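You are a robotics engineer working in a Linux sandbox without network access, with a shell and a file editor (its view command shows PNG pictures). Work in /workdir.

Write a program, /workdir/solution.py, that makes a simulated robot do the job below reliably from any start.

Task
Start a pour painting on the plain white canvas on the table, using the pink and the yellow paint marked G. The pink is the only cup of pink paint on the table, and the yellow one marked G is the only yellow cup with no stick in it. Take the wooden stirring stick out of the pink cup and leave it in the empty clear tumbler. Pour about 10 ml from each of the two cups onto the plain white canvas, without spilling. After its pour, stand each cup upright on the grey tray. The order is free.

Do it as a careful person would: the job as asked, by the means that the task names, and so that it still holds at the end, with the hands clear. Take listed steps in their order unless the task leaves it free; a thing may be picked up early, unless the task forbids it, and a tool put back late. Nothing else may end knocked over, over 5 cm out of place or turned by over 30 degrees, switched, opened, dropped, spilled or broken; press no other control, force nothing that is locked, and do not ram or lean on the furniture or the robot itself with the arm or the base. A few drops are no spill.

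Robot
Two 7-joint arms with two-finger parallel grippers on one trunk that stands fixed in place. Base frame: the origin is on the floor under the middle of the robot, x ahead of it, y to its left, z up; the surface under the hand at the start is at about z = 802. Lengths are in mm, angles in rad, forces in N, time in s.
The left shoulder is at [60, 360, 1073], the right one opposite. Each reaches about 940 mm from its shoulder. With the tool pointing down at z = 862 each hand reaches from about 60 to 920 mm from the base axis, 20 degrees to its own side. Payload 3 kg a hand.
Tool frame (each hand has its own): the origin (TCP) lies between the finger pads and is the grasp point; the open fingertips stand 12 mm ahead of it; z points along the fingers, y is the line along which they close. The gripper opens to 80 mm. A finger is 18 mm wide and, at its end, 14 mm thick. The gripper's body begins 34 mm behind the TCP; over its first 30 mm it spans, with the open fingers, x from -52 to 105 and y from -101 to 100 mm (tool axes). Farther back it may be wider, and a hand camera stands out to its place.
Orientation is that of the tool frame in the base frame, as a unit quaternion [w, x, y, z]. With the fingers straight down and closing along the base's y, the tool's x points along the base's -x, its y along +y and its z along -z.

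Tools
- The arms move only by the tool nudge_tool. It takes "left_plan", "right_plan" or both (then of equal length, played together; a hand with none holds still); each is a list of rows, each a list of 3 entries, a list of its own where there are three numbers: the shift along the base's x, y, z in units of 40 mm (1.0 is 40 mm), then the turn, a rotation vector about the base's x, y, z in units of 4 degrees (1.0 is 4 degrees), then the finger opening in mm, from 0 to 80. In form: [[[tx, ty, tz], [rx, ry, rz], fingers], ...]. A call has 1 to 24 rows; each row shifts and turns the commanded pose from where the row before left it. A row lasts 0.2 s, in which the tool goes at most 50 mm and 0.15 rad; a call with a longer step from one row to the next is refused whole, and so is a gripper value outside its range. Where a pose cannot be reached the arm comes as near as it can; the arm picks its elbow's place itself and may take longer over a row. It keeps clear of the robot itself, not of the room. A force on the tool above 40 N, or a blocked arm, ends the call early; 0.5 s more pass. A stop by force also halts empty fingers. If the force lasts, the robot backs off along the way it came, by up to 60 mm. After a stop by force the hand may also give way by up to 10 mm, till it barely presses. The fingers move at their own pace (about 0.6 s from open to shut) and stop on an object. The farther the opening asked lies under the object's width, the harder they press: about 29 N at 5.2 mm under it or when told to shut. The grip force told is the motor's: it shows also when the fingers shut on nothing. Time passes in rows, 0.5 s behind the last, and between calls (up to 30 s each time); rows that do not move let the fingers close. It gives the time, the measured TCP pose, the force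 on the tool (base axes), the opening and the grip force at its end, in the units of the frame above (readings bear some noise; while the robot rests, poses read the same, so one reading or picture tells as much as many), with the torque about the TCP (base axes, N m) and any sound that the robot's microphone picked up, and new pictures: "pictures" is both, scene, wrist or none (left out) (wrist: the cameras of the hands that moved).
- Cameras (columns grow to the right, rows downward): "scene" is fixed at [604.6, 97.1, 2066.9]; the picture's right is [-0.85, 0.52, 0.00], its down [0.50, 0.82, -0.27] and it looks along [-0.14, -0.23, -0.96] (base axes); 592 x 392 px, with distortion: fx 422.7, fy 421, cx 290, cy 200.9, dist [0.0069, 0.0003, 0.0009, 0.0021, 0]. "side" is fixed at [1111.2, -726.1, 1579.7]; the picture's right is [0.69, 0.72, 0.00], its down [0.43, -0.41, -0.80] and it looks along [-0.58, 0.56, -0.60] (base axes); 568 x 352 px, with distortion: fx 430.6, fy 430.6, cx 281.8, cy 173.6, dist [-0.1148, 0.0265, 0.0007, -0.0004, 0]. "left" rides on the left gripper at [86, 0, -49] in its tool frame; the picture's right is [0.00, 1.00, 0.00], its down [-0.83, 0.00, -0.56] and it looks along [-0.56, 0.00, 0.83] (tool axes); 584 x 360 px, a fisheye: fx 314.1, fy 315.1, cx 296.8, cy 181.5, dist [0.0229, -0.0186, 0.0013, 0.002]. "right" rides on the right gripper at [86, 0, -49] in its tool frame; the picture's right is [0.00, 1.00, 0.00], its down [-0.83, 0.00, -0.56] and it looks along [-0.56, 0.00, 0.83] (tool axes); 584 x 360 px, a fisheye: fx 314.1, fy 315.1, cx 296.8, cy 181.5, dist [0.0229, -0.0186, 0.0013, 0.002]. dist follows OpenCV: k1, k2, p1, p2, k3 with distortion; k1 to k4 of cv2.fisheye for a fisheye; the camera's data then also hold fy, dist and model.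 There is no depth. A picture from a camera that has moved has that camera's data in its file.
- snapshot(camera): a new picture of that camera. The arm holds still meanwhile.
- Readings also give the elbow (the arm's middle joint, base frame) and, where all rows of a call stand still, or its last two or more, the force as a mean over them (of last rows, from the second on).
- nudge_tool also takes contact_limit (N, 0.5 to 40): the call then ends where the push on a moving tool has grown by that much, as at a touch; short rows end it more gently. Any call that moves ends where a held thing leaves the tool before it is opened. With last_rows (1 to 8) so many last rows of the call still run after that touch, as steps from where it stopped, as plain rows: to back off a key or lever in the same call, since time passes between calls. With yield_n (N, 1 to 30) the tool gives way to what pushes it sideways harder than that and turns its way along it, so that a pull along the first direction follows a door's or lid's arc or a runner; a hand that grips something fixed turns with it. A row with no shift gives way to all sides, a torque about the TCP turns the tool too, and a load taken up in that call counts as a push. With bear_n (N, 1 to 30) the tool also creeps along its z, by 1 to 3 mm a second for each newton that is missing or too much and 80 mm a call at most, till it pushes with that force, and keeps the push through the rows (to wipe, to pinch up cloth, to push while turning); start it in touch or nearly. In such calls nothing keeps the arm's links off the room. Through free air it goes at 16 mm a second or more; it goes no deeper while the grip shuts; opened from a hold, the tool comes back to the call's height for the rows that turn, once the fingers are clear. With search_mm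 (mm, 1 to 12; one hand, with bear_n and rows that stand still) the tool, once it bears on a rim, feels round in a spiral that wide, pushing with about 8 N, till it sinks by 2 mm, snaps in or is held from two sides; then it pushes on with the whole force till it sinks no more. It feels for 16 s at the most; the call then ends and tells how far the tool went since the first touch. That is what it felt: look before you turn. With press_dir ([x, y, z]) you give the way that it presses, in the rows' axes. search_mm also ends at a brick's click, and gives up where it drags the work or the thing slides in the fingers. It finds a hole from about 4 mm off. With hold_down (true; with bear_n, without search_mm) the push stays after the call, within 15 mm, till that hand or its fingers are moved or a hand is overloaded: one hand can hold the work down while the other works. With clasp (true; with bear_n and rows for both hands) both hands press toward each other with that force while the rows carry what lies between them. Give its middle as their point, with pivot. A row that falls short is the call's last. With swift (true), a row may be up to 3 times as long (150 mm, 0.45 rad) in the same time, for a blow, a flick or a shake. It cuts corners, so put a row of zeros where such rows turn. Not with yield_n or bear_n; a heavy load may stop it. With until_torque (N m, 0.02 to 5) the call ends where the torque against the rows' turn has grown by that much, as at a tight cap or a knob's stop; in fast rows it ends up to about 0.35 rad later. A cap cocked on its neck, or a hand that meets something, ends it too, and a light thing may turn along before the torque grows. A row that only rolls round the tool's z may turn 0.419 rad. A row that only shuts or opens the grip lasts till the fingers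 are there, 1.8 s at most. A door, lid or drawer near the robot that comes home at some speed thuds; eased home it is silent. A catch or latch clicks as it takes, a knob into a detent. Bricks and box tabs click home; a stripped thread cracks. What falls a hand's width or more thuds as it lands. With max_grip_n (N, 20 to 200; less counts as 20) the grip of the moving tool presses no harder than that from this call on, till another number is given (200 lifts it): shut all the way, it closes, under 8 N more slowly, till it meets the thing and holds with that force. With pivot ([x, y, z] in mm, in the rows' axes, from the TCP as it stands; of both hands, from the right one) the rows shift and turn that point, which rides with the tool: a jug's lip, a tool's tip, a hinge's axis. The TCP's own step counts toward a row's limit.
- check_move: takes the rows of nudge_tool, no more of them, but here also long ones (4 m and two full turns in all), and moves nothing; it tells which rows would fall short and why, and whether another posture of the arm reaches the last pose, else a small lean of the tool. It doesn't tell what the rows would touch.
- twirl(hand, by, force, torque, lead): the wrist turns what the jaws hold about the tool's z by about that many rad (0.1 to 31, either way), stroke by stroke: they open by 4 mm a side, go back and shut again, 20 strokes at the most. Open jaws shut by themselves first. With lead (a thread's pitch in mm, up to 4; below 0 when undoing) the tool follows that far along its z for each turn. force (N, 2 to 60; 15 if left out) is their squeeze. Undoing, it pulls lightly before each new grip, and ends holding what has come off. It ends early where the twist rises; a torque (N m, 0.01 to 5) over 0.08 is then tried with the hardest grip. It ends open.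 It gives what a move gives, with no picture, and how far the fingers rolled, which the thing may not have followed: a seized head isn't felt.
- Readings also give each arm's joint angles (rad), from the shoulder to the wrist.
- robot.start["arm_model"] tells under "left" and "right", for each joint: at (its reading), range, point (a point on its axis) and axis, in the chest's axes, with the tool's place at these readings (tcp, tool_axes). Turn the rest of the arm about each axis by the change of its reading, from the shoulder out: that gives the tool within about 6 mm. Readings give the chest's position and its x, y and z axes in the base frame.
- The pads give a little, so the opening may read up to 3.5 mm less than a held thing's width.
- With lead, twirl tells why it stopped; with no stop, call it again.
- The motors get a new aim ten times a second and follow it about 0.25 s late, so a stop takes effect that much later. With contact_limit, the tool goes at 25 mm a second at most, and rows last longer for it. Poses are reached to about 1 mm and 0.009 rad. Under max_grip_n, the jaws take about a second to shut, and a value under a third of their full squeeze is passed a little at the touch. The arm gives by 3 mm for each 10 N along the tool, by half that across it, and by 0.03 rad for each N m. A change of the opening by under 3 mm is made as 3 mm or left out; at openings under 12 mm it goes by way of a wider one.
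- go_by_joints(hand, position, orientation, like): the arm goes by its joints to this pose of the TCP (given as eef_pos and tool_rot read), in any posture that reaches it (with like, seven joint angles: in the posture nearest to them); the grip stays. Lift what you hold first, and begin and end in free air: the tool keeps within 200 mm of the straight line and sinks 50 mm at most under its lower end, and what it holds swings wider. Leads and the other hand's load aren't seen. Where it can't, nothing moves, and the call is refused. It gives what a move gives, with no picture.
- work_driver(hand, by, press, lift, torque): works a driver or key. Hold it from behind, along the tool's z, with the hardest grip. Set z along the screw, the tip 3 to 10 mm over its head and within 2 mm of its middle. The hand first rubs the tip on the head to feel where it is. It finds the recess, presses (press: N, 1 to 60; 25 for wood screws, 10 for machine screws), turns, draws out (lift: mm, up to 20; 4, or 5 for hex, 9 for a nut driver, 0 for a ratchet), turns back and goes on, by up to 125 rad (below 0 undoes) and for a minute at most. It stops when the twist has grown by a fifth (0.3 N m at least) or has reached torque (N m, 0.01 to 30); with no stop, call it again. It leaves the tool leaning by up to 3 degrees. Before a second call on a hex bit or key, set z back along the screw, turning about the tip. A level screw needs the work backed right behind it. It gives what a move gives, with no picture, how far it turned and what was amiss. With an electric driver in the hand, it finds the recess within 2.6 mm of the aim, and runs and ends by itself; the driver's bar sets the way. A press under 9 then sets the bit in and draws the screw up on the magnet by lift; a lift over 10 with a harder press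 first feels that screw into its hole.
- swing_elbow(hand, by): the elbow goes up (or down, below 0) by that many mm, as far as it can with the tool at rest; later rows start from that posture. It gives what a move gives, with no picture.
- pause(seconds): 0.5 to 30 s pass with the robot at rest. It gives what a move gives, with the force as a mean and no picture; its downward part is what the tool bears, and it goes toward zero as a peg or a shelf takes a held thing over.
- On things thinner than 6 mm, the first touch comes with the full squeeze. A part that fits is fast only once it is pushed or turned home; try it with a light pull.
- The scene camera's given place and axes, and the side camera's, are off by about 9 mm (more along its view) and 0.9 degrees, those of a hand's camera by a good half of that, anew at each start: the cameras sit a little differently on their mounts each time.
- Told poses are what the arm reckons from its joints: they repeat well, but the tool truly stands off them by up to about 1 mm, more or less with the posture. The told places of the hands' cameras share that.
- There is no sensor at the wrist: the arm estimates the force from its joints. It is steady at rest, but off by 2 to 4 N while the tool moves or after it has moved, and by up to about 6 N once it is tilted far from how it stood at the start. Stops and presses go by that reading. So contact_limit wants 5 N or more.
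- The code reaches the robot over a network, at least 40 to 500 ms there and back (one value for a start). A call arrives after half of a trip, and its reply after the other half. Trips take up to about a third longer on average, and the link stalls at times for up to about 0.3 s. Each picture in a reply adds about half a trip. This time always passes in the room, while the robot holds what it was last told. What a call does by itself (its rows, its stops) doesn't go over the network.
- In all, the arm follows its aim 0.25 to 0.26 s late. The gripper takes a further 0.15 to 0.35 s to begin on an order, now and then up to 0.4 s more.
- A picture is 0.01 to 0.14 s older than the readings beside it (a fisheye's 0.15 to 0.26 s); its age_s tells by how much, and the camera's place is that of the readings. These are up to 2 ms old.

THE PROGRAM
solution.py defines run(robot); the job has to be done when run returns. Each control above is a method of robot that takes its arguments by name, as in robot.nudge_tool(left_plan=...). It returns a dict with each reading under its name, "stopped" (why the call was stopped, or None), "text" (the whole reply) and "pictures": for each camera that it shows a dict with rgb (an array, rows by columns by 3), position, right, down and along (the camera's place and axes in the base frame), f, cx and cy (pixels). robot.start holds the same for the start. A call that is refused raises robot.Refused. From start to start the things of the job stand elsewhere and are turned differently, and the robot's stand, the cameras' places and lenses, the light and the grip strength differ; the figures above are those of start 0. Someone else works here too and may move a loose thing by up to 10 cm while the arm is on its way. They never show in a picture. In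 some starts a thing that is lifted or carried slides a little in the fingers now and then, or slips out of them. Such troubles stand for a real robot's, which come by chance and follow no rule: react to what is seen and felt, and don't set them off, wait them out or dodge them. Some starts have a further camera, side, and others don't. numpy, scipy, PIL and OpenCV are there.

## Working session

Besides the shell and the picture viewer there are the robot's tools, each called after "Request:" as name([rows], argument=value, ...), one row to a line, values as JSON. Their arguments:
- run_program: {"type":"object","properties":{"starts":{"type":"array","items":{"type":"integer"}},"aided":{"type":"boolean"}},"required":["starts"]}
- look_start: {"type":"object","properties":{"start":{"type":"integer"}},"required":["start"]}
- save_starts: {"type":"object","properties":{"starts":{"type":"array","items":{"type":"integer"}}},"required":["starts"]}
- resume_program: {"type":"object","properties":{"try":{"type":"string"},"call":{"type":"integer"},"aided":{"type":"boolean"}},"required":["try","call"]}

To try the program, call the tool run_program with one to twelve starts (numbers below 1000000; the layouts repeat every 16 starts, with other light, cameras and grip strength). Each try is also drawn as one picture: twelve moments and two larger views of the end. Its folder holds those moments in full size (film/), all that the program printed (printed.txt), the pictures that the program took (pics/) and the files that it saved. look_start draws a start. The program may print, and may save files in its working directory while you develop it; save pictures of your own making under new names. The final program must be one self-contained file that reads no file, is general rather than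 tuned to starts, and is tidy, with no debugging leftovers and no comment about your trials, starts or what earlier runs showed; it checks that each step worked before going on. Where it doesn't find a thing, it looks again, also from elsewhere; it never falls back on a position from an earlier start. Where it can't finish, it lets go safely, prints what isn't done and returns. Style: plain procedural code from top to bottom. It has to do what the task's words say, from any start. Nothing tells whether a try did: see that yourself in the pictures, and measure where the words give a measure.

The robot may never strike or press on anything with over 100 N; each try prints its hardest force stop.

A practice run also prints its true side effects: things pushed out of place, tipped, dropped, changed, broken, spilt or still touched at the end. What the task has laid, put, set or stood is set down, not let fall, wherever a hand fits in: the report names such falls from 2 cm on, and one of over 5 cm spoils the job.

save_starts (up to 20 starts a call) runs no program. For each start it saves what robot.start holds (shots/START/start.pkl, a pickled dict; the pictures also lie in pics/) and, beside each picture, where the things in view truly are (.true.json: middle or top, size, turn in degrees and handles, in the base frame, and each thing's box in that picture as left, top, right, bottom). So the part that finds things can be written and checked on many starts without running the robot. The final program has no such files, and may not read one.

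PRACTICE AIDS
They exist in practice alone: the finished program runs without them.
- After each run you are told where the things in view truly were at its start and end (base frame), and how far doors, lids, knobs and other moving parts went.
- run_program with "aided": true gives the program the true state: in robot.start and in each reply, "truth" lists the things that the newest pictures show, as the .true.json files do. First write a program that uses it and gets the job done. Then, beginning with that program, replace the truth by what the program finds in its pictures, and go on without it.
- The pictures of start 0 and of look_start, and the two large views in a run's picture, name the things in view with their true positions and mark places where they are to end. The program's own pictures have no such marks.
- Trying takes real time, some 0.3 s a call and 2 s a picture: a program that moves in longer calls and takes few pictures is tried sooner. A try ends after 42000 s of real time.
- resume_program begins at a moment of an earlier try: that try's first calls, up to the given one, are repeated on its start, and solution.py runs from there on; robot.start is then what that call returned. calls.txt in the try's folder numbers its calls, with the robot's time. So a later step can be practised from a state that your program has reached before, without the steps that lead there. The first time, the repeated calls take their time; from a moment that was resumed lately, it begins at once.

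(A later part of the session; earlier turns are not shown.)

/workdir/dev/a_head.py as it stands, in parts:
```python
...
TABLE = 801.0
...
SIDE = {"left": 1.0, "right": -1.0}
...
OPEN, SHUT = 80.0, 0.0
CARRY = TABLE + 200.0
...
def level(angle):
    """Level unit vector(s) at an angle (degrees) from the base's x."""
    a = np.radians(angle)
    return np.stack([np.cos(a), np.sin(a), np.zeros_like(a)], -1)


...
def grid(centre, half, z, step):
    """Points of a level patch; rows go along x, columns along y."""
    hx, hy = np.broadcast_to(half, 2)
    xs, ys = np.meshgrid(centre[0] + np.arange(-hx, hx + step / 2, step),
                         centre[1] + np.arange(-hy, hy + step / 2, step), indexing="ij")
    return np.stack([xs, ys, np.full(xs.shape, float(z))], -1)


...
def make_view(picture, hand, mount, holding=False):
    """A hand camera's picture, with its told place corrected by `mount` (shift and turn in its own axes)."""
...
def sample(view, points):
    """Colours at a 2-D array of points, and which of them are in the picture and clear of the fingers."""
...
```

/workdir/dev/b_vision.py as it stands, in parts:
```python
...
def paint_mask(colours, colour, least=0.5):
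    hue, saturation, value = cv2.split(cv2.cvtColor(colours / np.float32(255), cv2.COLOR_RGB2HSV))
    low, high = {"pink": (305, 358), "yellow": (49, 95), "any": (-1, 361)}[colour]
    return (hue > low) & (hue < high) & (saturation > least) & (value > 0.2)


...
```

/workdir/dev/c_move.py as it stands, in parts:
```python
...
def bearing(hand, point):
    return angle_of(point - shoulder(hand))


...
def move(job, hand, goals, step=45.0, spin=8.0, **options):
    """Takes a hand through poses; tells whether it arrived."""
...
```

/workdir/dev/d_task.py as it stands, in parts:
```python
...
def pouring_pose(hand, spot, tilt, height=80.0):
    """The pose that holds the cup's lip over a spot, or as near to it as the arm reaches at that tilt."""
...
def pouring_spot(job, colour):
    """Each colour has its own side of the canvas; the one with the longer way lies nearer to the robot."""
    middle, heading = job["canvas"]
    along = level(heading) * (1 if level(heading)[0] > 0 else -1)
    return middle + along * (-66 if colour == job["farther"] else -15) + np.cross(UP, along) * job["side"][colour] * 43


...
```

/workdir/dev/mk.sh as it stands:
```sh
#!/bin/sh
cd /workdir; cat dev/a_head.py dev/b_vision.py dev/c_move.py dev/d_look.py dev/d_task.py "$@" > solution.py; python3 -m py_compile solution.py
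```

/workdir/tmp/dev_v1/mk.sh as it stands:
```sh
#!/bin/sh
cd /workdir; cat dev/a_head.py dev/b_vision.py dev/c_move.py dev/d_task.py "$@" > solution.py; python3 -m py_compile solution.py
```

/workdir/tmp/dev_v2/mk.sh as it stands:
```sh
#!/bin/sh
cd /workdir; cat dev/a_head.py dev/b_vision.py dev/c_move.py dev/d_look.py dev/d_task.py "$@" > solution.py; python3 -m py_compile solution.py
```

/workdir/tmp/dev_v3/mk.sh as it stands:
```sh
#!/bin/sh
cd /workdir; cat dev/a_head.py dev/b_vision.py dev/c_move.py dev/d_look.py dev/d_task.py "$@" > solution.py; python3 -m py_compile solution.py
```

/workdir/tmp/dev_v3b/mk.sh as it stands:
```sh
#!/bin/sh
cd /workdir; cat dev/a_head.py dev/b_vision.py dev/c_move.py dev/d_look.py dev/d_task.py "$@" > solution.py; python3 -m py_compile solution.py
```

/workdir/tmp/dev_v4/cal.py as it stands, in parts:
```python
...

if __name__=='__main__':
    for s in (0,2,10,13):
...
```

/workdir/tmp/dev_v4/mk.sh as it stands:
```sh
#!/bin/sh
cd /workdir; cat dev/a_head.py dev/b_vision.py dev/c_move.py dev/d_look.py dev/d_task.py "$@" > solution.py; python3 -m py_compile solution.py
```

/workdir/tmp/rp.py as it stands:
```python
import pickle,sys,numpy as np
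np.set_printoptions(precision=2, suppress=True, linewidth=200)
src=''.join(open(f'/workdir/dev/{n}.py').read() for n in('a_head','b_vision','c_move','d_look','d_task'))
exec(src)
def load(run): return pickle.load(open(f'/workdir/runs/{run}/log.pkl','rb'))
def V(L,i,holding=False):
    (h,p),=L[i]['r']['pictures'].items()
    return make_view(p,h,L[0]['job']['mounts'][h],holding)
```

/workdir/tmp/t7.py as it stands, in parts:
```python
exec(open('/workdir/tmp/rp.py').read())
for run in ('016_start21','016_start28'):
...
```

```bash
cd /workdir && cp solution.py tmp/solution_v5.py; ls runs/021_start37/pics | grep png | tr '\n' ' '; ls runs/021_start37/film; head -c 700 runs/021_start37/pics/$(ls runs/021_start37/pics | grep json | tail -1)
```

```text
000_left.png 000_right.png 000_scene.png 000_side.png 002_left.png 003_right.png 006_left.png 007_right.png 010_left.png 011_right.png 013_left.png 014_right.png 017_left.png 018_right.png 023_right.png 028_right.png 033_right.png 043_right.png 048_right.png 060_right.png 065_right.png 070_right.png 075_right.png 079_right.png 085_left.png 087_right.png 094_right.png 100_right.png 106_right.png 112_right.png 118_right.png 124_right.png 130_right.png 136_right.png 142_right.png 149_left.png 152_right.png 161_right.png 166_left.png 172_left.png 176_left.png 179_left.png 185_left.png 187_right.png 193_left.png 198_left.png 204_left.png 209_left.png 215_left.png 221_left.png 226_left.png 232_left.png 237_left.png 243_left.png 250_left.png 252_right.png 261_left.png 00_0s.png
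01_18s.png
02_61s.png
03_78s.png
04_101s.png
05_120s.png
06_155s.png
07_185s.png
08_232s.png
09_276s.png
10_346s.png
11_397s.png
{"position": [420.9, 70.6, 1081.5], "right": [0.6261, 0.7797, -0.0007], "down": [0.7797, -0.6261, -0.0017], "along": [-0.0018, 0.0005, -1.0], "f": 314.1, "cx": 296.8, "cy": 181.5, "fy": 315.1, "dist": [0.0229, -0.0186, 0.0013, 0.002], "model": "fisheye", "age_s": 0.171}
```

View /workdir/runs/021_start37/film.png

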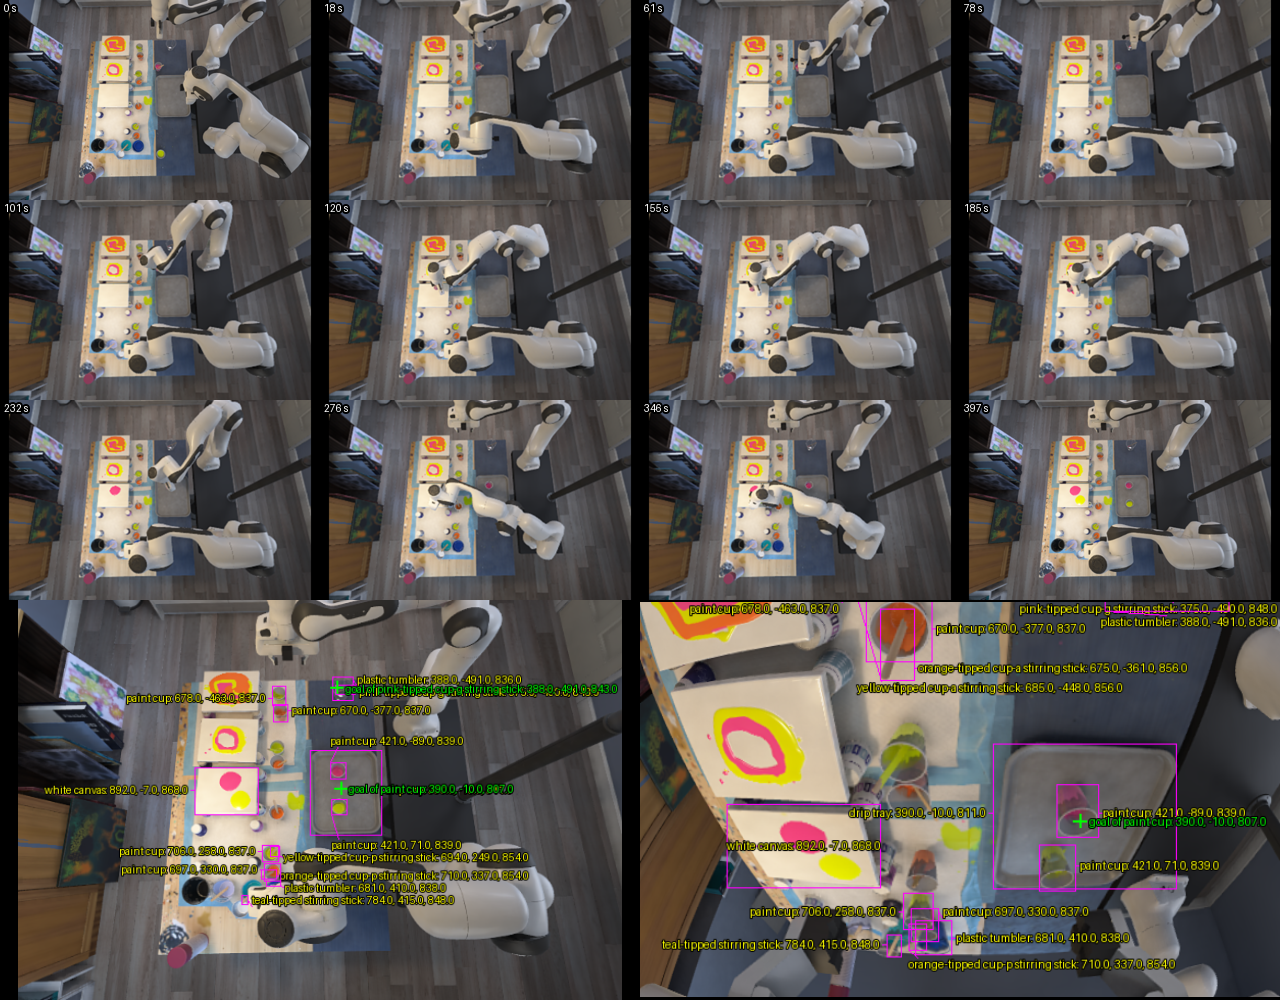

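```bash
cd /workdir && cat > tmp/mp.py <<'E'
import sys,glob,cv2,numpy as np
run,idx,cols=sys.argv[1],eval(sys.argv[2]),int(sys.argv[3]); sc=float(sys.argv[4]) if len(sys.argv)>4 else 1
ims=[]
for i in idx:
    f=glob.glob(f'/workdir/runs/{run}/pics/{i:03d}_*.png')[0]; im=cv2.imread(f); im=cv2.resize(im,None,fx=sc,fy=sc,interpolation=cv2.INTER_AREA)
    cv2.putText(im,f.split('/')[-1],(4,16),0,0.5,(0,255,0),1); ims.append(im)
while len(ims)%cols: ims.append(np.zeros_like(ims[0]))
cv2.imwrite('/workdir/tmp/m.png',np.vstack([np.hstack(ims[i:i+cols]) for i in range(0,len(ims),cols)]))
E
python3 tmp/mp.py 021_start37 "[100,106,112,118,124,130,136,142,149,185,187,243]" 3 0.8
```

```text
(no output)
```

View /workdir/tmp/m.png

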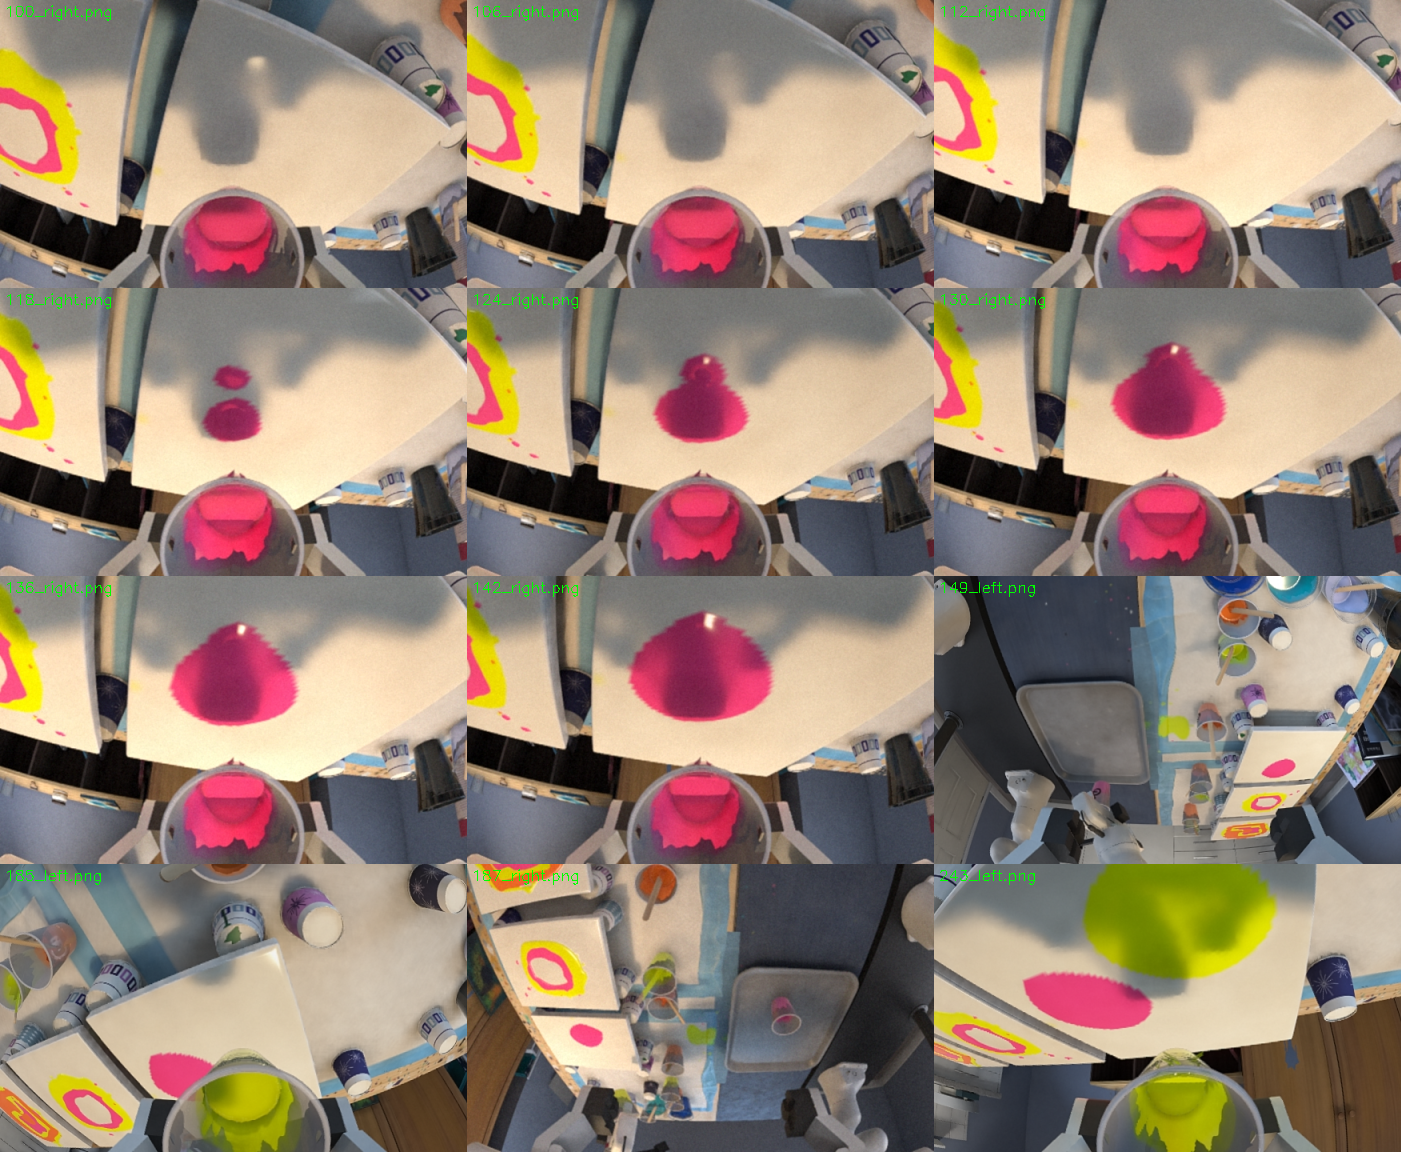

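```bash
cd /workdir && cat > tmp/top.py <<'E'
exec(open('/workdir/tmp/rp.py').read())
import glob,json,os
def pic(f):
    p=json.load(open(f[:-4]+'.json')); p['rgb']=cv2.imread(f)[...,::-1].copy(); return p
def pours(run):
    out={'left':[],'right':[]}
    for f in sorted(glob.glob(f'/workdir/runs/{run}/pics/*.png')):
        h=f.split('_')[-1][:-4]
        if h in out:
            p=pic(f)
            if p['position'][0]>690 and p['position'][2]<1010 and p['along'][2]>-0.85: out[h].append((os.path.basename(f)[:3],make_view(p,h,np.zeros(6),True)))
    return out
if __name__=='__main__':
  rows=[]
  for run,c in eval(sys.argv[1]):
    for h,vs in pours(run).items():
        row=[]
        for n,v in vs[-8:]:
            col,seen=sample(v,grid(c,(140,115),TABLE+74.5,1.4)[::-1,::-1].copy()); im=(col*(0.4+0.6*seen[...,None]))[...,::-1].astype(np.uint8).copy()
            cv2.putText(im,run[9:]+' '+n,(2,12),0,0.4,(255,0,0),1); row.append(im)
        while len(row)<8: row.insert(0,np.zeros_like(row[0]))
        rows.append(np.hstack(row))
  cv2.imwrite('/workdir/tmp/m.png',np.vstack(rows))
E
python3 tmp/top.py "[('021_start37',(892,-7)),('021_start400011',(892,43)),('021_start31',(842,-7))]"
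```

```text
(no output)
```

View /workdir/tmp/m.png

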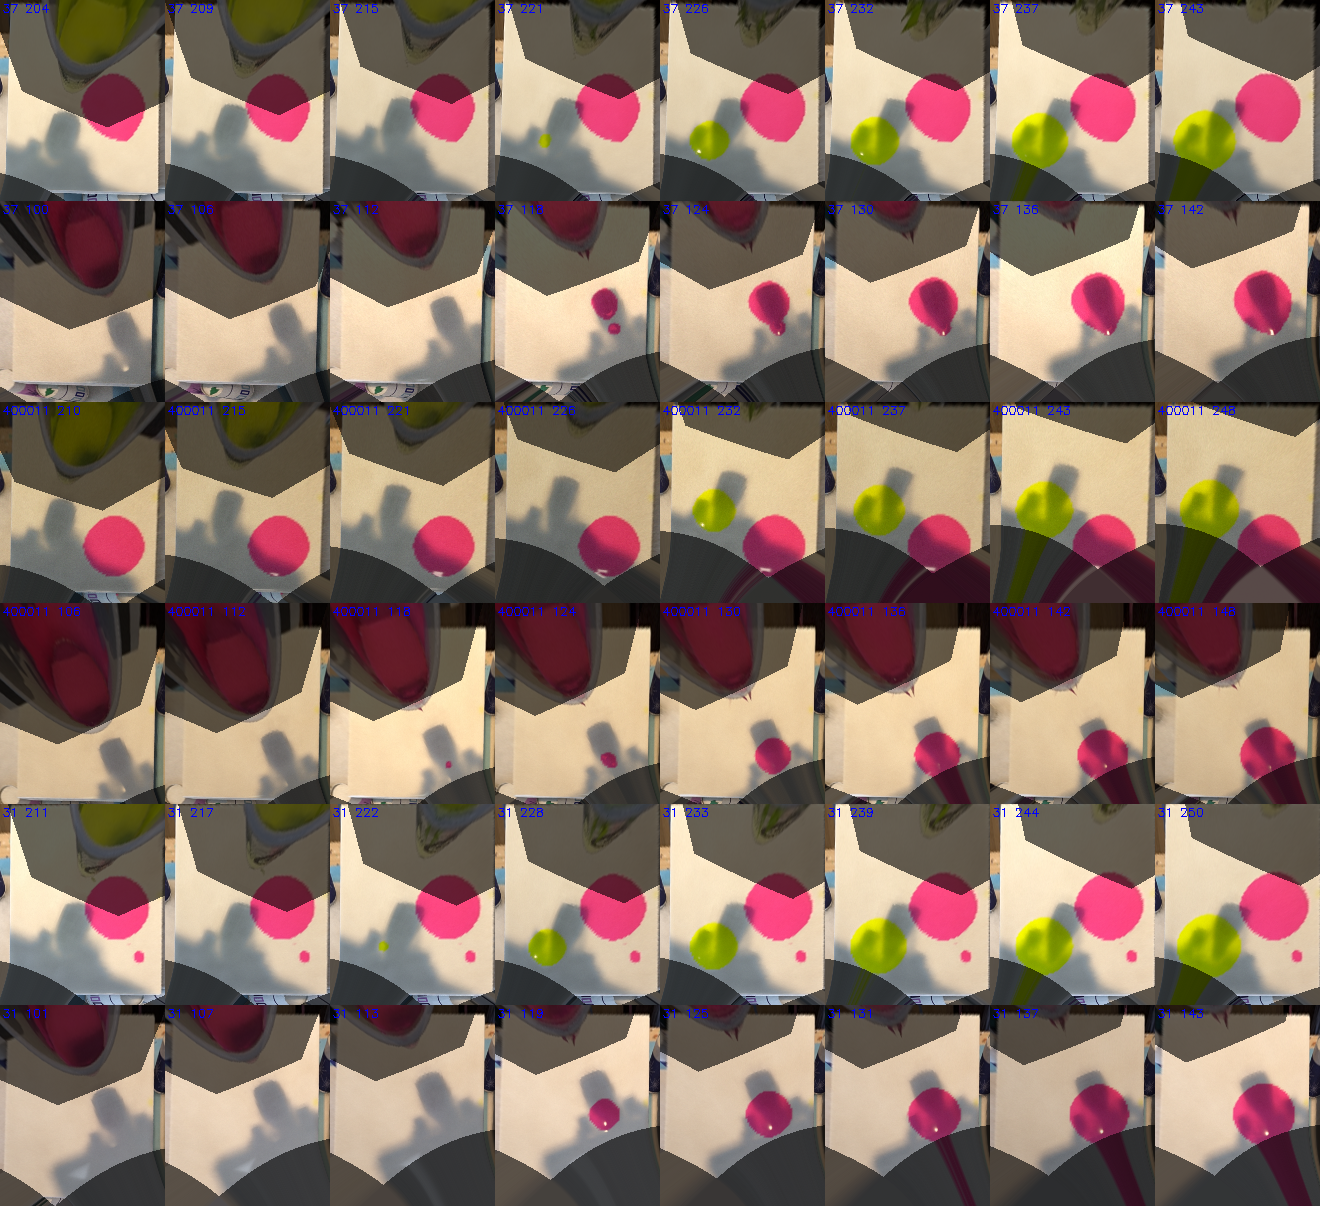

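```bash
cd /workdir && python3 - <<'E'
import cv2,glob,numpy as np
f=lambda r,i: cv2.imread(sorted(glob.glob(f'runs/{r}/film/*.png'))[i])
ims=[f('015_start21',-1),f('015_start22',-1),f('021_start37',0),f('021_start37',-1)]
print([i.shape for i in ims])
ims=[cv2.resize(i,(700,464)) for i in ims]
cv2.imwrite('tmp/m.png',np.vstack([np.hstack(ims[:2]),np.hstack(ims[2:])]))
E
sed -n '86,150p' runs/021_start37/calls.txt | awk '{printf "%s:%s:%s ", $1,$2,substr($4,1,2)}'
```

```text
[(400, 640, 3), (400, 640, 3), (400, 640, 3), (400, 640, 3)]
86:149.0:sn 87:150.3:nu 88:155.0:nu 89:158.1:pa 90:158.9:nu 91:159.1:sn 92:160.3:nu 93:165.0:nu 94:168.1:pa 95:168.9:nu 96:169.0:sn 97:170.2:nu 98:175.1:nu 99:178.2:pa 100:179.1:nu 101:179.2:sn 102:180.5:nu 103:185.2:nu 104:188.3:pa 105:189.1:nu 106:189.2:sn 107:190.5:nu 108:195.1:nu 109:198.2:pa 110:199.0:nu 111:199.1:sn 112:200.4:nu 113:204.5:nu 114:207.6:pa 115:208.4:nu 116:208.5:sn 117:210.8:nu 118:213.0:nu 119:213.1:ch 120:215.9:nu 121:217.6:nu 122:218.4:nu 123:218.5:sn 124:219.3:nu 125:219.4:sn 126:222.4:nu 127:226.1:nu 128:227.7:nu 129:229.9:nu 130:231.6:nu 131:233.0:nu 132:233.8:nu 133:233.9:sn 134:235.2:nu 135:238.1:nu 136:242.2:nu 137:243.0:nu 138:243.1:sn 139:243.4:ch 140:244.8:nu 141:246.2:nu 142:247.1:nu 143:247.2:sn 144:248.5:nu 145:251.1:nu 146:251.9:nu 147:252.0:sn 148:254.1:nu 149:254.9:nu 150:255.0:sn 
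```

View /workdir/tmp/m.png

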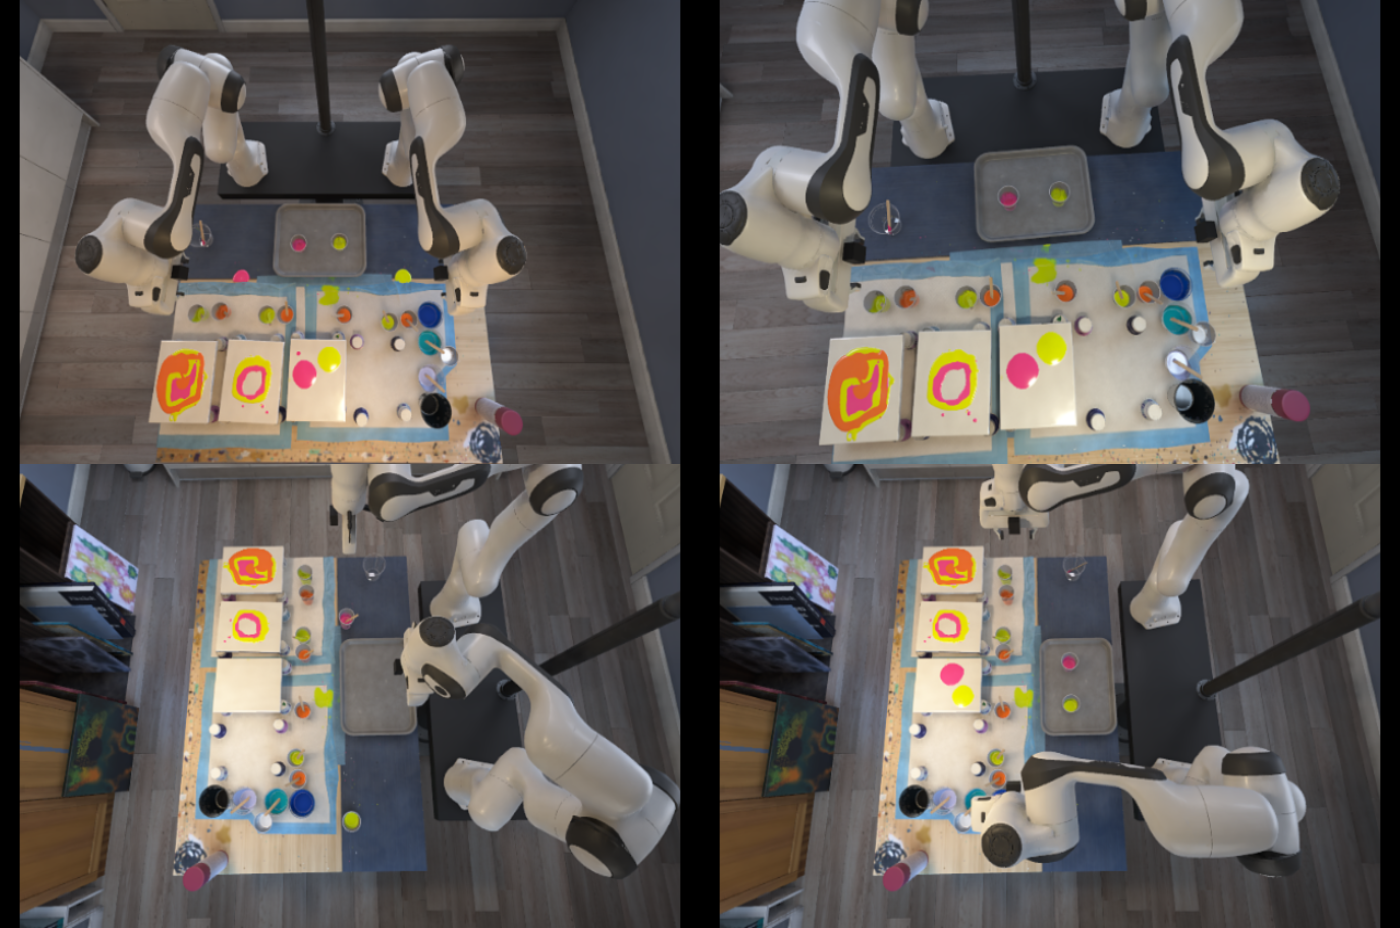

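```bash
cd /workdir && cat > tmp/lev.py <<'E'
__name__='x'
exec(open('/workdir/tmp/top.py').read())
rows=[]
for run in sys.argv[1:]:
    row=[]
    for h in ('right','left'):
        fs=[f for f in sorted(glob.glob(f'/workdir/runs/{run}/pics/*{h}.png'))]
        ps=[pic(f) for f in fs]
        g=[i for i,p in enumerate(ps) if abs(p['position'][2]-941.5)<3 and p['along'][2]<-0.98][-1]
        t=[i for i,p in enumerate(ps) if abs(p['position'][2]-1030.5)<3 and p['along'][2]<-0.98][-1]
        for i in (g,g+1,t):
            im=cv2.resize(ps[i]['rgb'][215:360,205:390,::-1],None,fx=1.25,fy=1.25,interpolation=cv2.INTER_CUBIC).copy()
            cv2.putText(im,run[9:]+' '+os.path.basename(fs[i])[:3],(2,12),0,0.45,(0,255,0),1); row.append(im)
    rows.append(np.hstack(row))
cv2.imwrite('/workdir/tmp/m.png',np.vstack(rows))
E
python3 tmp/lev.py 021_start37 021_start31 021_start400011 021_start50003
```

```text
(no output)
```

View /workdir/tmp/m.png

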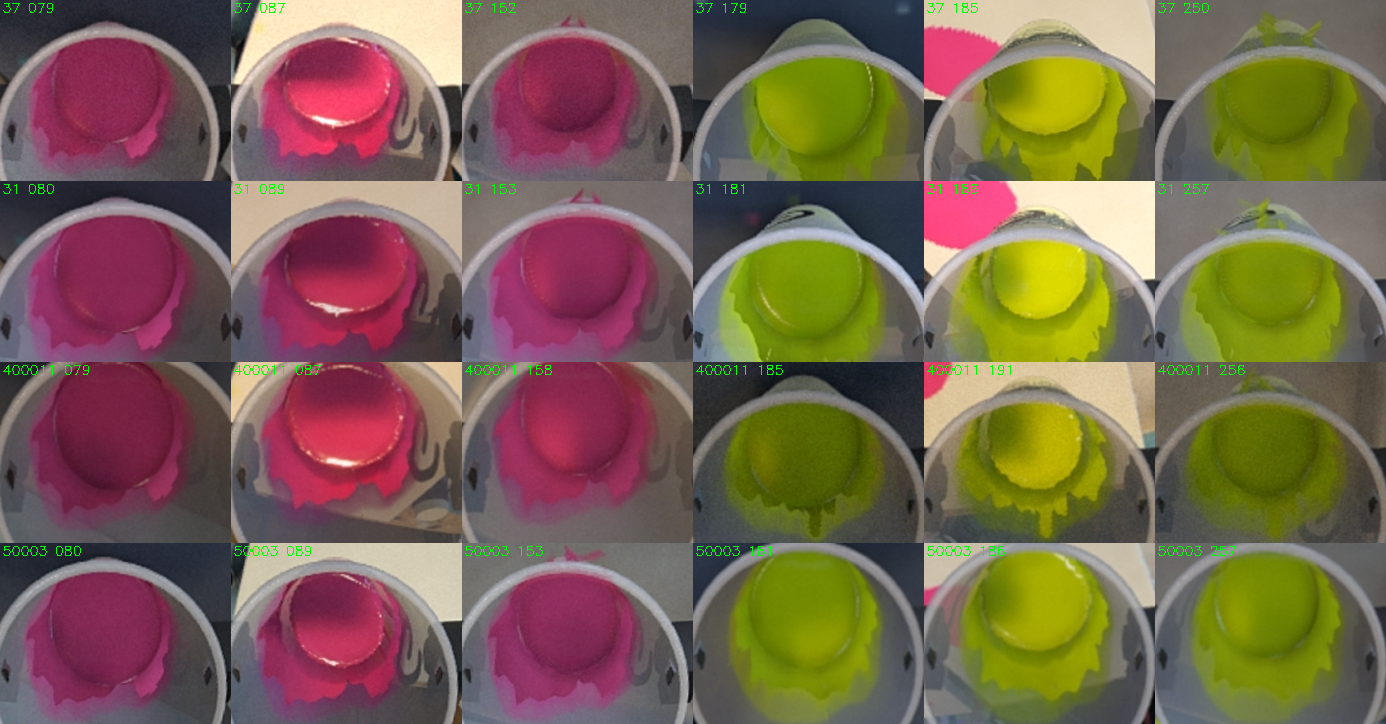

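```bash
cd /workdir; printf 'def run(robot):\n    robot.pause(seconds=3)\n' > solution.py; sed -n '180,226p' runs/021_start37/calls.txt | awk '{printf "%s:%s:%s ", $1,$2,substr($4,1,2)}'
```

```text
180:316.5:pa 181:317.3:nu 182:317.4:sn 183:318.6:nu 184:323.3:nu 185:326.4:pa 186:327.2:nu 187:327.3:sn 188:328.6:nu 189:333.4:nu 190:336.5:pa 191:337.3:nu 192:337.4:sn 193:338.6:nu 194:343.2:nu 195:346.3:pa 196:347.1:nu 197:347.2:sn 198:348.5:nu 199:353.1:nu 200:356.2:pa 201:357.1:nu 202:357.2:sn 203:358.5:nu 204:363.1:nu 205:366.2:pa 206:367.0:nu 207:367.1:sn 208:369.4:nu 209:371.6:nu 210:371.8:ch 211:374.4:nu 212:376.0:nu 213:376.8:nu 214:376.9:sn 215:377.8:nu 216:377.9:sn 217:380.8:nu 218:384.4:nu 219:386.1:nu 220:388.1:nu 221:389.7:nu 222:391.9:nu 223:392.7:nu 224:392.8:sn 225:394.2:nu 226:397.0:nu 
```

Request:
resume_program(try="021_start37", call=125)

```text
start 37: the program ran to its end; ended at 223 s after 1 calls; force stops 0; side effects: spilled 8 ml, which were soaked up; cup G pink is still touched; picture: runs/022_start37/film.png
truly, at the start (base frame, mm): pink-tipped cup-g stirring stick middle [493.0, -267.0, 853.0], turned -12.0 degrees; plastic tumbler middle [388.0, -491.0, 836.0], turned 121.0 degrees; paint cup middle [509.0, -270.0, 836.0], turned -90.0 degrees; white canvas middle [892.0, -7.0, 868.0], turned -91.0 degrees; drip tray middle [390.0, -10.0, 811.0], turned -90.0 degrees; paint cup middle [505.0, 471.0, 835.0], turned 63.0 degrees; orange-tipped cup-a stirring stick middle [675.0, -361.0, 856.0], turned -108.0 degrees; yellow-tipped cup-a stirring stick middle [685.0, -448.0, 856.0], turned -114.0 degrees; paint cup middle [670.0, -377.0, 837.0], turned -90.0 degrees; paint cup middle [678.0, -463.0, 837.0],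 turned -90.0 degrees; yellow-tipped cup-l stirring stick middle [694.0, -192.0, 854.0], turned -147.0 degrees
truly, at the end (base frame, mm): pink-tipped cup-g stirring stick middle [375.0, -490.0, 848.0], turned -9.0 degrees; plastic tumbler middle [388.0, -491.0, 836.0], turned 121.0 degrees; paint cup middle [421.0, -88.0, 925.0], turned -109.0 degrees; white canvas middle [892.0, -7.0, 868.0], turned -91.0 degrees; drip tray middle [390.0, -10.0, 811.0], turned -90.0 degrees; paint cup middle [505.0, 471.0, 835.0], turned 63.0 degrees; orange-tipped cup-l stirring stick middle [666.0, -129.0, 854.0], turned -9.0 degrees; paint cup middle [681.0, -131.0, 837.0], turned -90.0 degrees; paint cup middle [682.0, -200.0, 837.0], turned -90.0 degrees; yellow-tipped cup-l stirring stick middle [694.0, -192.0, 854.0], turned -147.0 degrees; orange-tipped cup-g stirring stick middle [684.0, 73.0, 856.0], turned 99.0 degrees; paint cup middle [681.0, 89.0, 837.0], turned -90.0 degrees; orange-tipped cup-p stirring stick middle [710.0, 337.0, 854.0], turned -150.0 degrees; paper cup middle [764.0, -91.0, 831.0], turned -75.0 degrees; plastic tumbler middle [681.0, 410.0, 838.0], turned -90.0 degrees; yellow-tipped cup-p stirring stick middle [694.0, 249.0, 854.0], turned 36.0 degrees
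```

Request:
resume_program(try="021_start37", call=101)

```text
start 37: the program ran to its end; ended at 183 s after 1 calls; force stops 0; side effects: cup G pink tipped; cup G pink is still touched; picture: runs/023_start37/film.png
truly, at the start (base frame, mm): pink-tipped cup-g stirring stick middle [493.0, -267.0, 853.0], turned -12.0 degrees; plastic tumbler middle [388.0, -491.0, 836.0], turned 121.0 degrees; paint cup middle [509.0, -270.0, 836.0], turned -90.0 degrees; white canvas middle [892.0, -7.0, 868.0], turned -91.0 degrees; drip tray middle [390.0, -10.0, 811.0], turned -90.0 degrees; paint cup middle [505.0, 471.0, 835.0], turned 63.0 degrees; orange-tipped cup-a stirring stick middle [675.0, -361.0, 856.0], turned -108.0 degrees; yellow-tipped cup-a stirring stick middle [685.0, -448.0, 856.0], turned -114.0 degrees; paint cup middle [670.0, -377.0, 837.0], turned -90.0 degrees; paint cup middle [678.0, -463.0, 837.0], turned -90.0 degrees; yellow-tipped cup-l stirring stick middle [694.0, -192.0, 854.0], turned -147.0 degrees
truly, at the end (base frame, mm): pink-tipped cup-g stirring stick middle [375.0, -490.0, 848.0], turned -9.0 degrees; plastic tumbler middle [388.0, -491.0, 836.0], turned 121.0 degrees; paint cup middle [882.0, -46.0, 943.0], turned -96.0 degrees; white canvas middle [892.0, -7.0, 868.0], turned -91.0 degrees; drip tray middle [390.0, -10.0, 811.0], turned -90.0 degrees; paint cup middle [505.0, 471.0, 835.0], turned 63.0 degrees; paper cup middle [764.0, -91.0, 831.0], turned -75.0 degrees; paper cup middle [772.0, -166.0, 831.0], turned -85.0 degrees; paper cup middle [764.0, 66.0, 831.0], turned -82.0 degrees; ring patterned canvas middle [896.0, -237.0, 868.0], turned -92.0 degrees; paper cup middle [1013.0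, -147.0, 831.0], turned -40.0 degrees; paper cup middle [995.0, 69.0, 831.0], turned -89.0 degrees; paint cup middle [681.0, -131.0, 837.0], turned -90.0 degrees; orange-tipped cup-l stirring stick middle [666.0, -129.0, 854.0], turned -9.0 degrees; orange-tipped cup-g stirring stick middle [684.0, 73.0, 856.0], turned 99.0 degrees; yellow-tipped cup-l stirring stick middle [694.0, -192.0, 854.0], turned -147.0 degrees
```

```bash
cd /workdir; cat > tmp/t8.py <<'E'
__name__='x'
exec(open('/workdir/tmp/top.py').read())
C={'31':(842,-7),'37':(892,-7),'1008':(842,-7),'2049':(842,-7),'4242':(842,43),'50003':(892,-57),'70006':(842,-7),'123463':(842,-57),'250009':(842,93),'400011':(892,43),'654333':(842,-7),'999998':(842,43)}
for s,c in C.items():
    for h,vs in pours('021_start'+s).items():
        col='pink' if h=='right' else 'yellow'; out=[]
        for n,v in vs:
            patch=grid(c,(125,100),TABLE+74.5,0.5); colours,seen=sample(v,patch)
            _,_,st,mid=cv2.connectedComponentsWithStats((paint_mask(colours,col,0.4)&seen).astype(np.uint8))
            b=[(round(x[4]/4),*(patch[round(m[1]),round(m[0]),:2]-c).round().astype(int).tolist()) for x,m in zip(st[1:],mid[1:]) if x[4]>20]
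            out.append('+'.join(f'{a}@{x},{y}' for a,x,y in b) or '-')
        print(s,col,' '.join(out))
E
python3 tmp/t8.py
```

```text
31 yellow - - - - - 164@-58,40 2118@-60,42 3423@-58,40 4768@-58,40 4928@-58,40 5939@-56,39
31 pink - - - - 1387@-12,-38 3116@-12,-38 4044@-12,-38 4993@-10,-37 5402@-10,-37
37 yellow - - - - - 280@-56,45 2331@-56,46 3561@-56,46 4664@-56,46 5408@-54,45
37 pink 6@-124,76 8@-124,74+20@-119,70 9@-123,72 10@-121,72 220@-38,-52+1195@-3,-38 2946@-6,-39 3880@-4,-38 4668@-2,-38 5369@0,-36
1008 yellow - - - - - - 1220@-66,40 2535@-65,40 3500@-64,39 4135@-62,38 4721@-62,38
1008 pink - - - - 1930@-8,-38 3262@-6,-38 4220@-7,-38 5309@-6,-38 5508@-6,-37
2049 yellow - - - - - - 2054@-69,36 3209@-69,37 3973@-67,36 4493@-66,36
2049 pink - - - - 1805@-18,-43 2991@-18,-42 3802@-17,-42+13@120,-76 4335@-16,-41+21@122,-76 4578@-15,-41+26@121,-77
4242 yellow - - - - - 241@-16,37 1868@-12,38 2976@-11,36 3854@-10,36 4467@-8,36 4659@-8,36
4242 pink - - - - 1416@-66,-42+34@121,-83 2470@-64,-44+33@120,-83 3558@-64,-42+30@121,-83 4142@-62,-42+117@22,2 4370@-62,-41+120@29,6
50003 yellow - - - - - 248@-72,47 1748@-66,45 2673@-66,44 3456@-65,44 4048@-64,44 4170@-64,43
50003 pink - - - - 1496@-16,-42 2537@-12,-42 3583@-11,-40 4587@-11,-40 5069@-10,-40
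70006 yellow - - - - - 216@-54,38 1498@-50,40 2833@-51,40 3854@-52,40 4744@-52,40 4967@-52,40
70006 pink - - - - 1986@-9,-38 3386@-6,-36 4758@-6,-36 5714@-5,-36
123463 yellow - - - - - - 3022@-60,46 4339@-58,44 5161@-57,44 5322@-56,44
123463 pink - - - - 1575@-24,-44 2605@-20,-42 3447@-18,-42 4135@-18,-41 4482@-17,-40
250009 yellow - - - - - 136@-6,38 1710@-11,38 2900@-11,38 3120@-10,38 4494@-10,38 4970@-8,37
250009 pink - - - - 1957@-67,-42 3188@-66,-42 3967@-65,-42 4764@-64,-40 5028@-62,-40
400011 yellow - - - - - - 2827@-11,40 3975@-10,40 4835@-9,39 5096@-8,38
400011 pink - - - - 60@-86,-50 372@-80,-44 1926@-74,-43+22@116,-82 2879@-70,-42 3486@-70,-42 3962@-68,-41
654333 yellow - - - - - 1199@-64,41 2579@-63,41 2935@-62,41 4427@-62,42 5503@-60,41 5851@-60,40
654333 pink - - - - 1446@-20,-46 2702@-18,-45+8@70,-16+8@124,-77 3419@-16,-45+12@123,-78 4016@-16,-45+15@122,-78 4180@-14,-44+14@123,-78
999998 yellow - - - - - 104@22,45 1851@36,38 3194@38,38 4179@36,38 4212@38,37 5162@40,36
999998 pink - - - - 1256@-68,-38+10@123,-80 2284@-67,-38+15@124,-78 3342@-65,-38+6@124,-80 4079@-64,-38 4614@-64,-37
```

```bash
cd /workdir && cat solution.py
```

```text
def run(robot):
    robot.pause(seconds=3)
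```

Request:
resume_program(try="021_start37", call=111)

```text
start 37: the program ran to its end; ended at 203 s after 1 calls; force stops 0; side effects: cup G pink tipped; cup G pink is still touched; picture: runs/024_start37/film.png
truly, at the start (base frame, mm): pink-tipped cup-g stirring stick middle [493.0, -267.0, 853.0], turned -12.0 degrees; plastic tumbler middle [388.0, -491.0, 836.0], turned 121.0 degrees; paint cup middle [509.0, -270.0, 836.0], turned -90.0 degrees; white canvas middle [892.0, -7.0, 868.0], turned -91.0 degrees; drip tray middle [390.0, -10.0, 811.0], turned -90.0 degrees; paint cup middle [505.0, 471.0, 835.0], turned 63.0 degrees; orange-tipped cup-a stirring stick middle [675.0, -361.0, 856.0], turned -108.0 degrees; yellow-tipped cup-a stirring stick middle [685.0, -448.0, 856.0], turned -114.0 degrees; paint cup middle [670.0, -377.0, 837.0], turned -90.0 degrees; paint cup middle [678.0, -463.0, 837.0], turned -90.0 degrees; yellow-tipped cup-l stirring stick middle [694.0, -192.0, 854.0], turned -147.0 degrees
truly, at the end (base frame, mm): pink-tipped cup-g stirring stick middle [375.0, -490.0, 848.0], turned -9.0 degrees; plastic tumbler middle [388.0, -491.0, 836.0], turned 121.0 degrees; paint cup middle [890.0, -43.0, 944.0], turned -94.0 degrees; white canvas middle [892.0, -7.0, 868.0], turned -91.0 degrees; drip tray middle [390.0, -10.0, 811.0], turned -90.0 degrees; paint cup middle [505.0, 471.0, 835.0], turned 63.0 degrees; paper cup middle [764.0, -91.0, 831.0], turned -75.0 degrees; paper cup middle [772.0, -166.0, 831.0], turned -85.0 degrees; paper cup middle [764.0, 66.0, 831.0], turned -82.0 degrees; ring patterned canvas middle [896.0, -237.0, 868.0], turned -92.0 degrees; paper cup middle [995.0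, 69.0, 831.0], turned -89.0 degrees; paper cup middle [1013.0, -147.0, 831.0], turned -40.0 degrees; paint cup middle [681.0, -131.0, 837.0], turned -90.0 degrees; paper cup middle [774.0, 138.0, 831.0], turned -58.0 degrees; orange-tipped cup-g stirring stick middle [684.0, 73.0, 856.0], turned 99.0 degrees; paint cup middle [681.0, 89.0, 837.0], turned -90.0 degrees
```

Request:
resume_program(try="021_start37", call=116)

```text
start 37: the program ran to its end; ended at 212 s after 1 calls; force stops 0; side effects: cup G pink tipped; cup G pink is still touched; picture: runs/025_start37/film.png
truly, at the start (base frame, mm): pink-tipped cup-g stirring stick middle [493.0, -267.0, 853.0], turned -12.0 degrees; plastic tumbler middle [388.0, -491.0, 836.0], turned 121.0 degrees; paint cup middle [509.0, -270.0, 836.0], turned -90.0 degrees; white canvas middle [892.0, -7.0, 868.0], turned -91.0 degrees; drip tray middle [390.0, -10.0, 811.0], turned -90.0 degrees; paint cup middle [505.0, 471.0, 835.0], turned 63.0 degrees; orange-tipped cup-a stirring stick middle [675.0, -361.0, 856.0], turned -108.0 degrees; yellow-tipped cup-a stirring stick middle [685.0, -448.0, 856.0], turned -114.0 degrees; paint cup middle [670.0, -377.0, 837.0], turned -90.0 degrees; paint cup middle [678.0, -463.0, 837.0], turned -90.0 degrees; yellow-tipped cup-l stirring stick middle [694.0, -192.0, 854.0], turned -147.0 degrees
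truly, at the end (base frame, mm): pink-tipped cup-g stirring stick middle [375.0, -490.0, 848.0], turned -9.0 degrees; plastic tumbler middle [388.0, -491.0, 836.0], turned 121.0 degrees; paint cup middle [894.0, -41.0, 945.0], turned -94.0 degrees; white canvas middle [892.0, -7.0, 868.0], turned -91.0 degrees; drip tray middle [390.0, -10.0, 811.0], turned -90.0 degrees; paint cup middle [505.0, 471.0, 835.0], turned 63.0 degrees; paper cup middle [764.0, -91.0, 831.0], turned -75.0 degrees; paper cup middle [772.0, -166.0, 831.0], turned -85.0 degrees; paper cup middle [764.0, 66.0, 831.0], turned -82.0 degrees; paper cup middle [995.0, 69.0, 831.0], turned -89.0 degrees; paper cup middle [1013.0, -147.0, 831.0], turned -40.0 degrees; ring patterned canvas middle [896.0, -237.0, 868.0], turned -92.0 degrees; paper cup middle [774.0, 138.0, 831.0], turned -58.0 degrees; paint cup middle [681.0, -131.0, 837.0], turned -90.0 degrees; orange-tipped cup-g stirring stick middle [684.0, 73.0, 856.0], turned 99.0 degrees; paint cup middle [681.0, 89.0, 837.0], turned -90.0 degrees
```

```bash
cd /workdir; cat > tmp/zC.py <<'E'


def run(robot):
    job = {"robot": robot, "reading": robot.pause(seconds=0.5), "grip": {"left": OPEN, "right": SHUT}, "taken": {},
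           "mounts": dict.fromkeys(SIDE, np.zeros(6)), "rims": {}, "clutter": [], "canvas": (np.array([890., -7.7, 875.5]), -1.0),
           "farther": "yellow", "side": {"pink": -1, "yellow": 1}}
    hand = "right"
    spot = pouring_spot(job, "pink")
    high = CARRY + 15 - spot[2]
    before = pouring_pose(hand, spot - 220 * level(bearing(hand, spot)), 0, high)
    def look():
        robot.snapshot(camera="right"); robot.snapshot(camera="left")
    #STEPS
    move(job, hand, [pouring_pose(hand, spot, 30, high)], step=22, spin=5)
    look()
    move(job, hand, [before], step=22, spin=5)
    look()
E
sh dev/mk.sh tmp/zC.py
```

```text
(no output)
```

Request:
resume_program(try="021_start37", call=116)

```text
start 37: the program ran to its end; ended at 215 s after 7 calls; force stops 0; side effects: cup G pink is still touched; picture: runs/026_start37/film.png
truly, at the start (base frame, mm): pink-tipped cup-g stirring stick middle [493.0, -267.0, 853.0], turned -12.0 degrees; plastic tumbler middle [388.0, -491.0, 836.0], turned 121.0 degrees; paint cup middle [509.0, -270.0, 836.0], turned -90.0 degrees; white canvas middle [892.0, -7.0, 868.0], turned -91.0 degrees; drip tray middle [390.0, -10.0, 811.0], turned -90.0 degrees; paint cup middle [505.0, 471.0, 835.0], turned 63.0 degrees; orange-tipped cup-a stirring stick middle [675.0, -361.0, 856.0], turned -108.0 degrees; yellow-tipped cup-a stirring stick middle [685.0, -448.0, 856.0], turned -114.0 degrees; paint cup middle [670.0, -377.0, 837.0], turned -90.0 degrees; paint cup middle [678.0, -463.0, 837.0], turned -90.0 degrees; yellow-tipped cup-l stirring stick middle [694.0, -192.0, 854.0], turned -147.0 degrees
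truly, at the end (base frame, mm): pink-tipped cup-g stirring stick middle [375.0, -490.0, 848.0], turned -9.0 degrees; plastic tumbler middle [388.0, -491.0, 836.0], turned 121.0 degrees; paint cup middle [675.0, -126.0, 995.0], turned -110.0 degrees; white canvas middle [892.0, -7.0, 868.0], turned -91.0 degrees; drip tray middle [390.0, -10.0, 811.0], turned -90.0 degrees; paint cup middle [505.0, 471.0, 835.0], turned 63.0 degrees; orange-tipped cup-l stirring stick middle [667.0, -129.0, 854.0], turned -8.0 degrees; yellow-tipped cup-l stirring stick middle [694.0, -192.0, 854.0], turned -147.0 degrees; paint cup middle [681.0, -131.0, 837.0], turned -90.0 degrees; paint cup middle [682.0, -200.0, 837.0], turned -90.0 degrees; paper cup middle [764.0, -91.0, 831.0], turned -75.0 degrees; paper cup middle [772.0, -166.0, 831.0], turned -85.0 degrees; orange-tipped cup-g stirring stick middle [684.0, 73.0, 856.0], turned 99.0 degrees; paper cup middle [764.0, 66.0, 831.0], turned -82.0 degrees; paper cup middle [775.0, -313.0, 831.0], turned -90.0 degrees; paint cup middle [681.0, 89.0, 837.0], turned -90.0 degrees
```

```bash
cd /workdir; ls runs/026_start37/pics | grep png | tr '\n' ' '
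```

```text
146_right.png 149_right.png 150_left.png 152_right.png 153_left.png 
```

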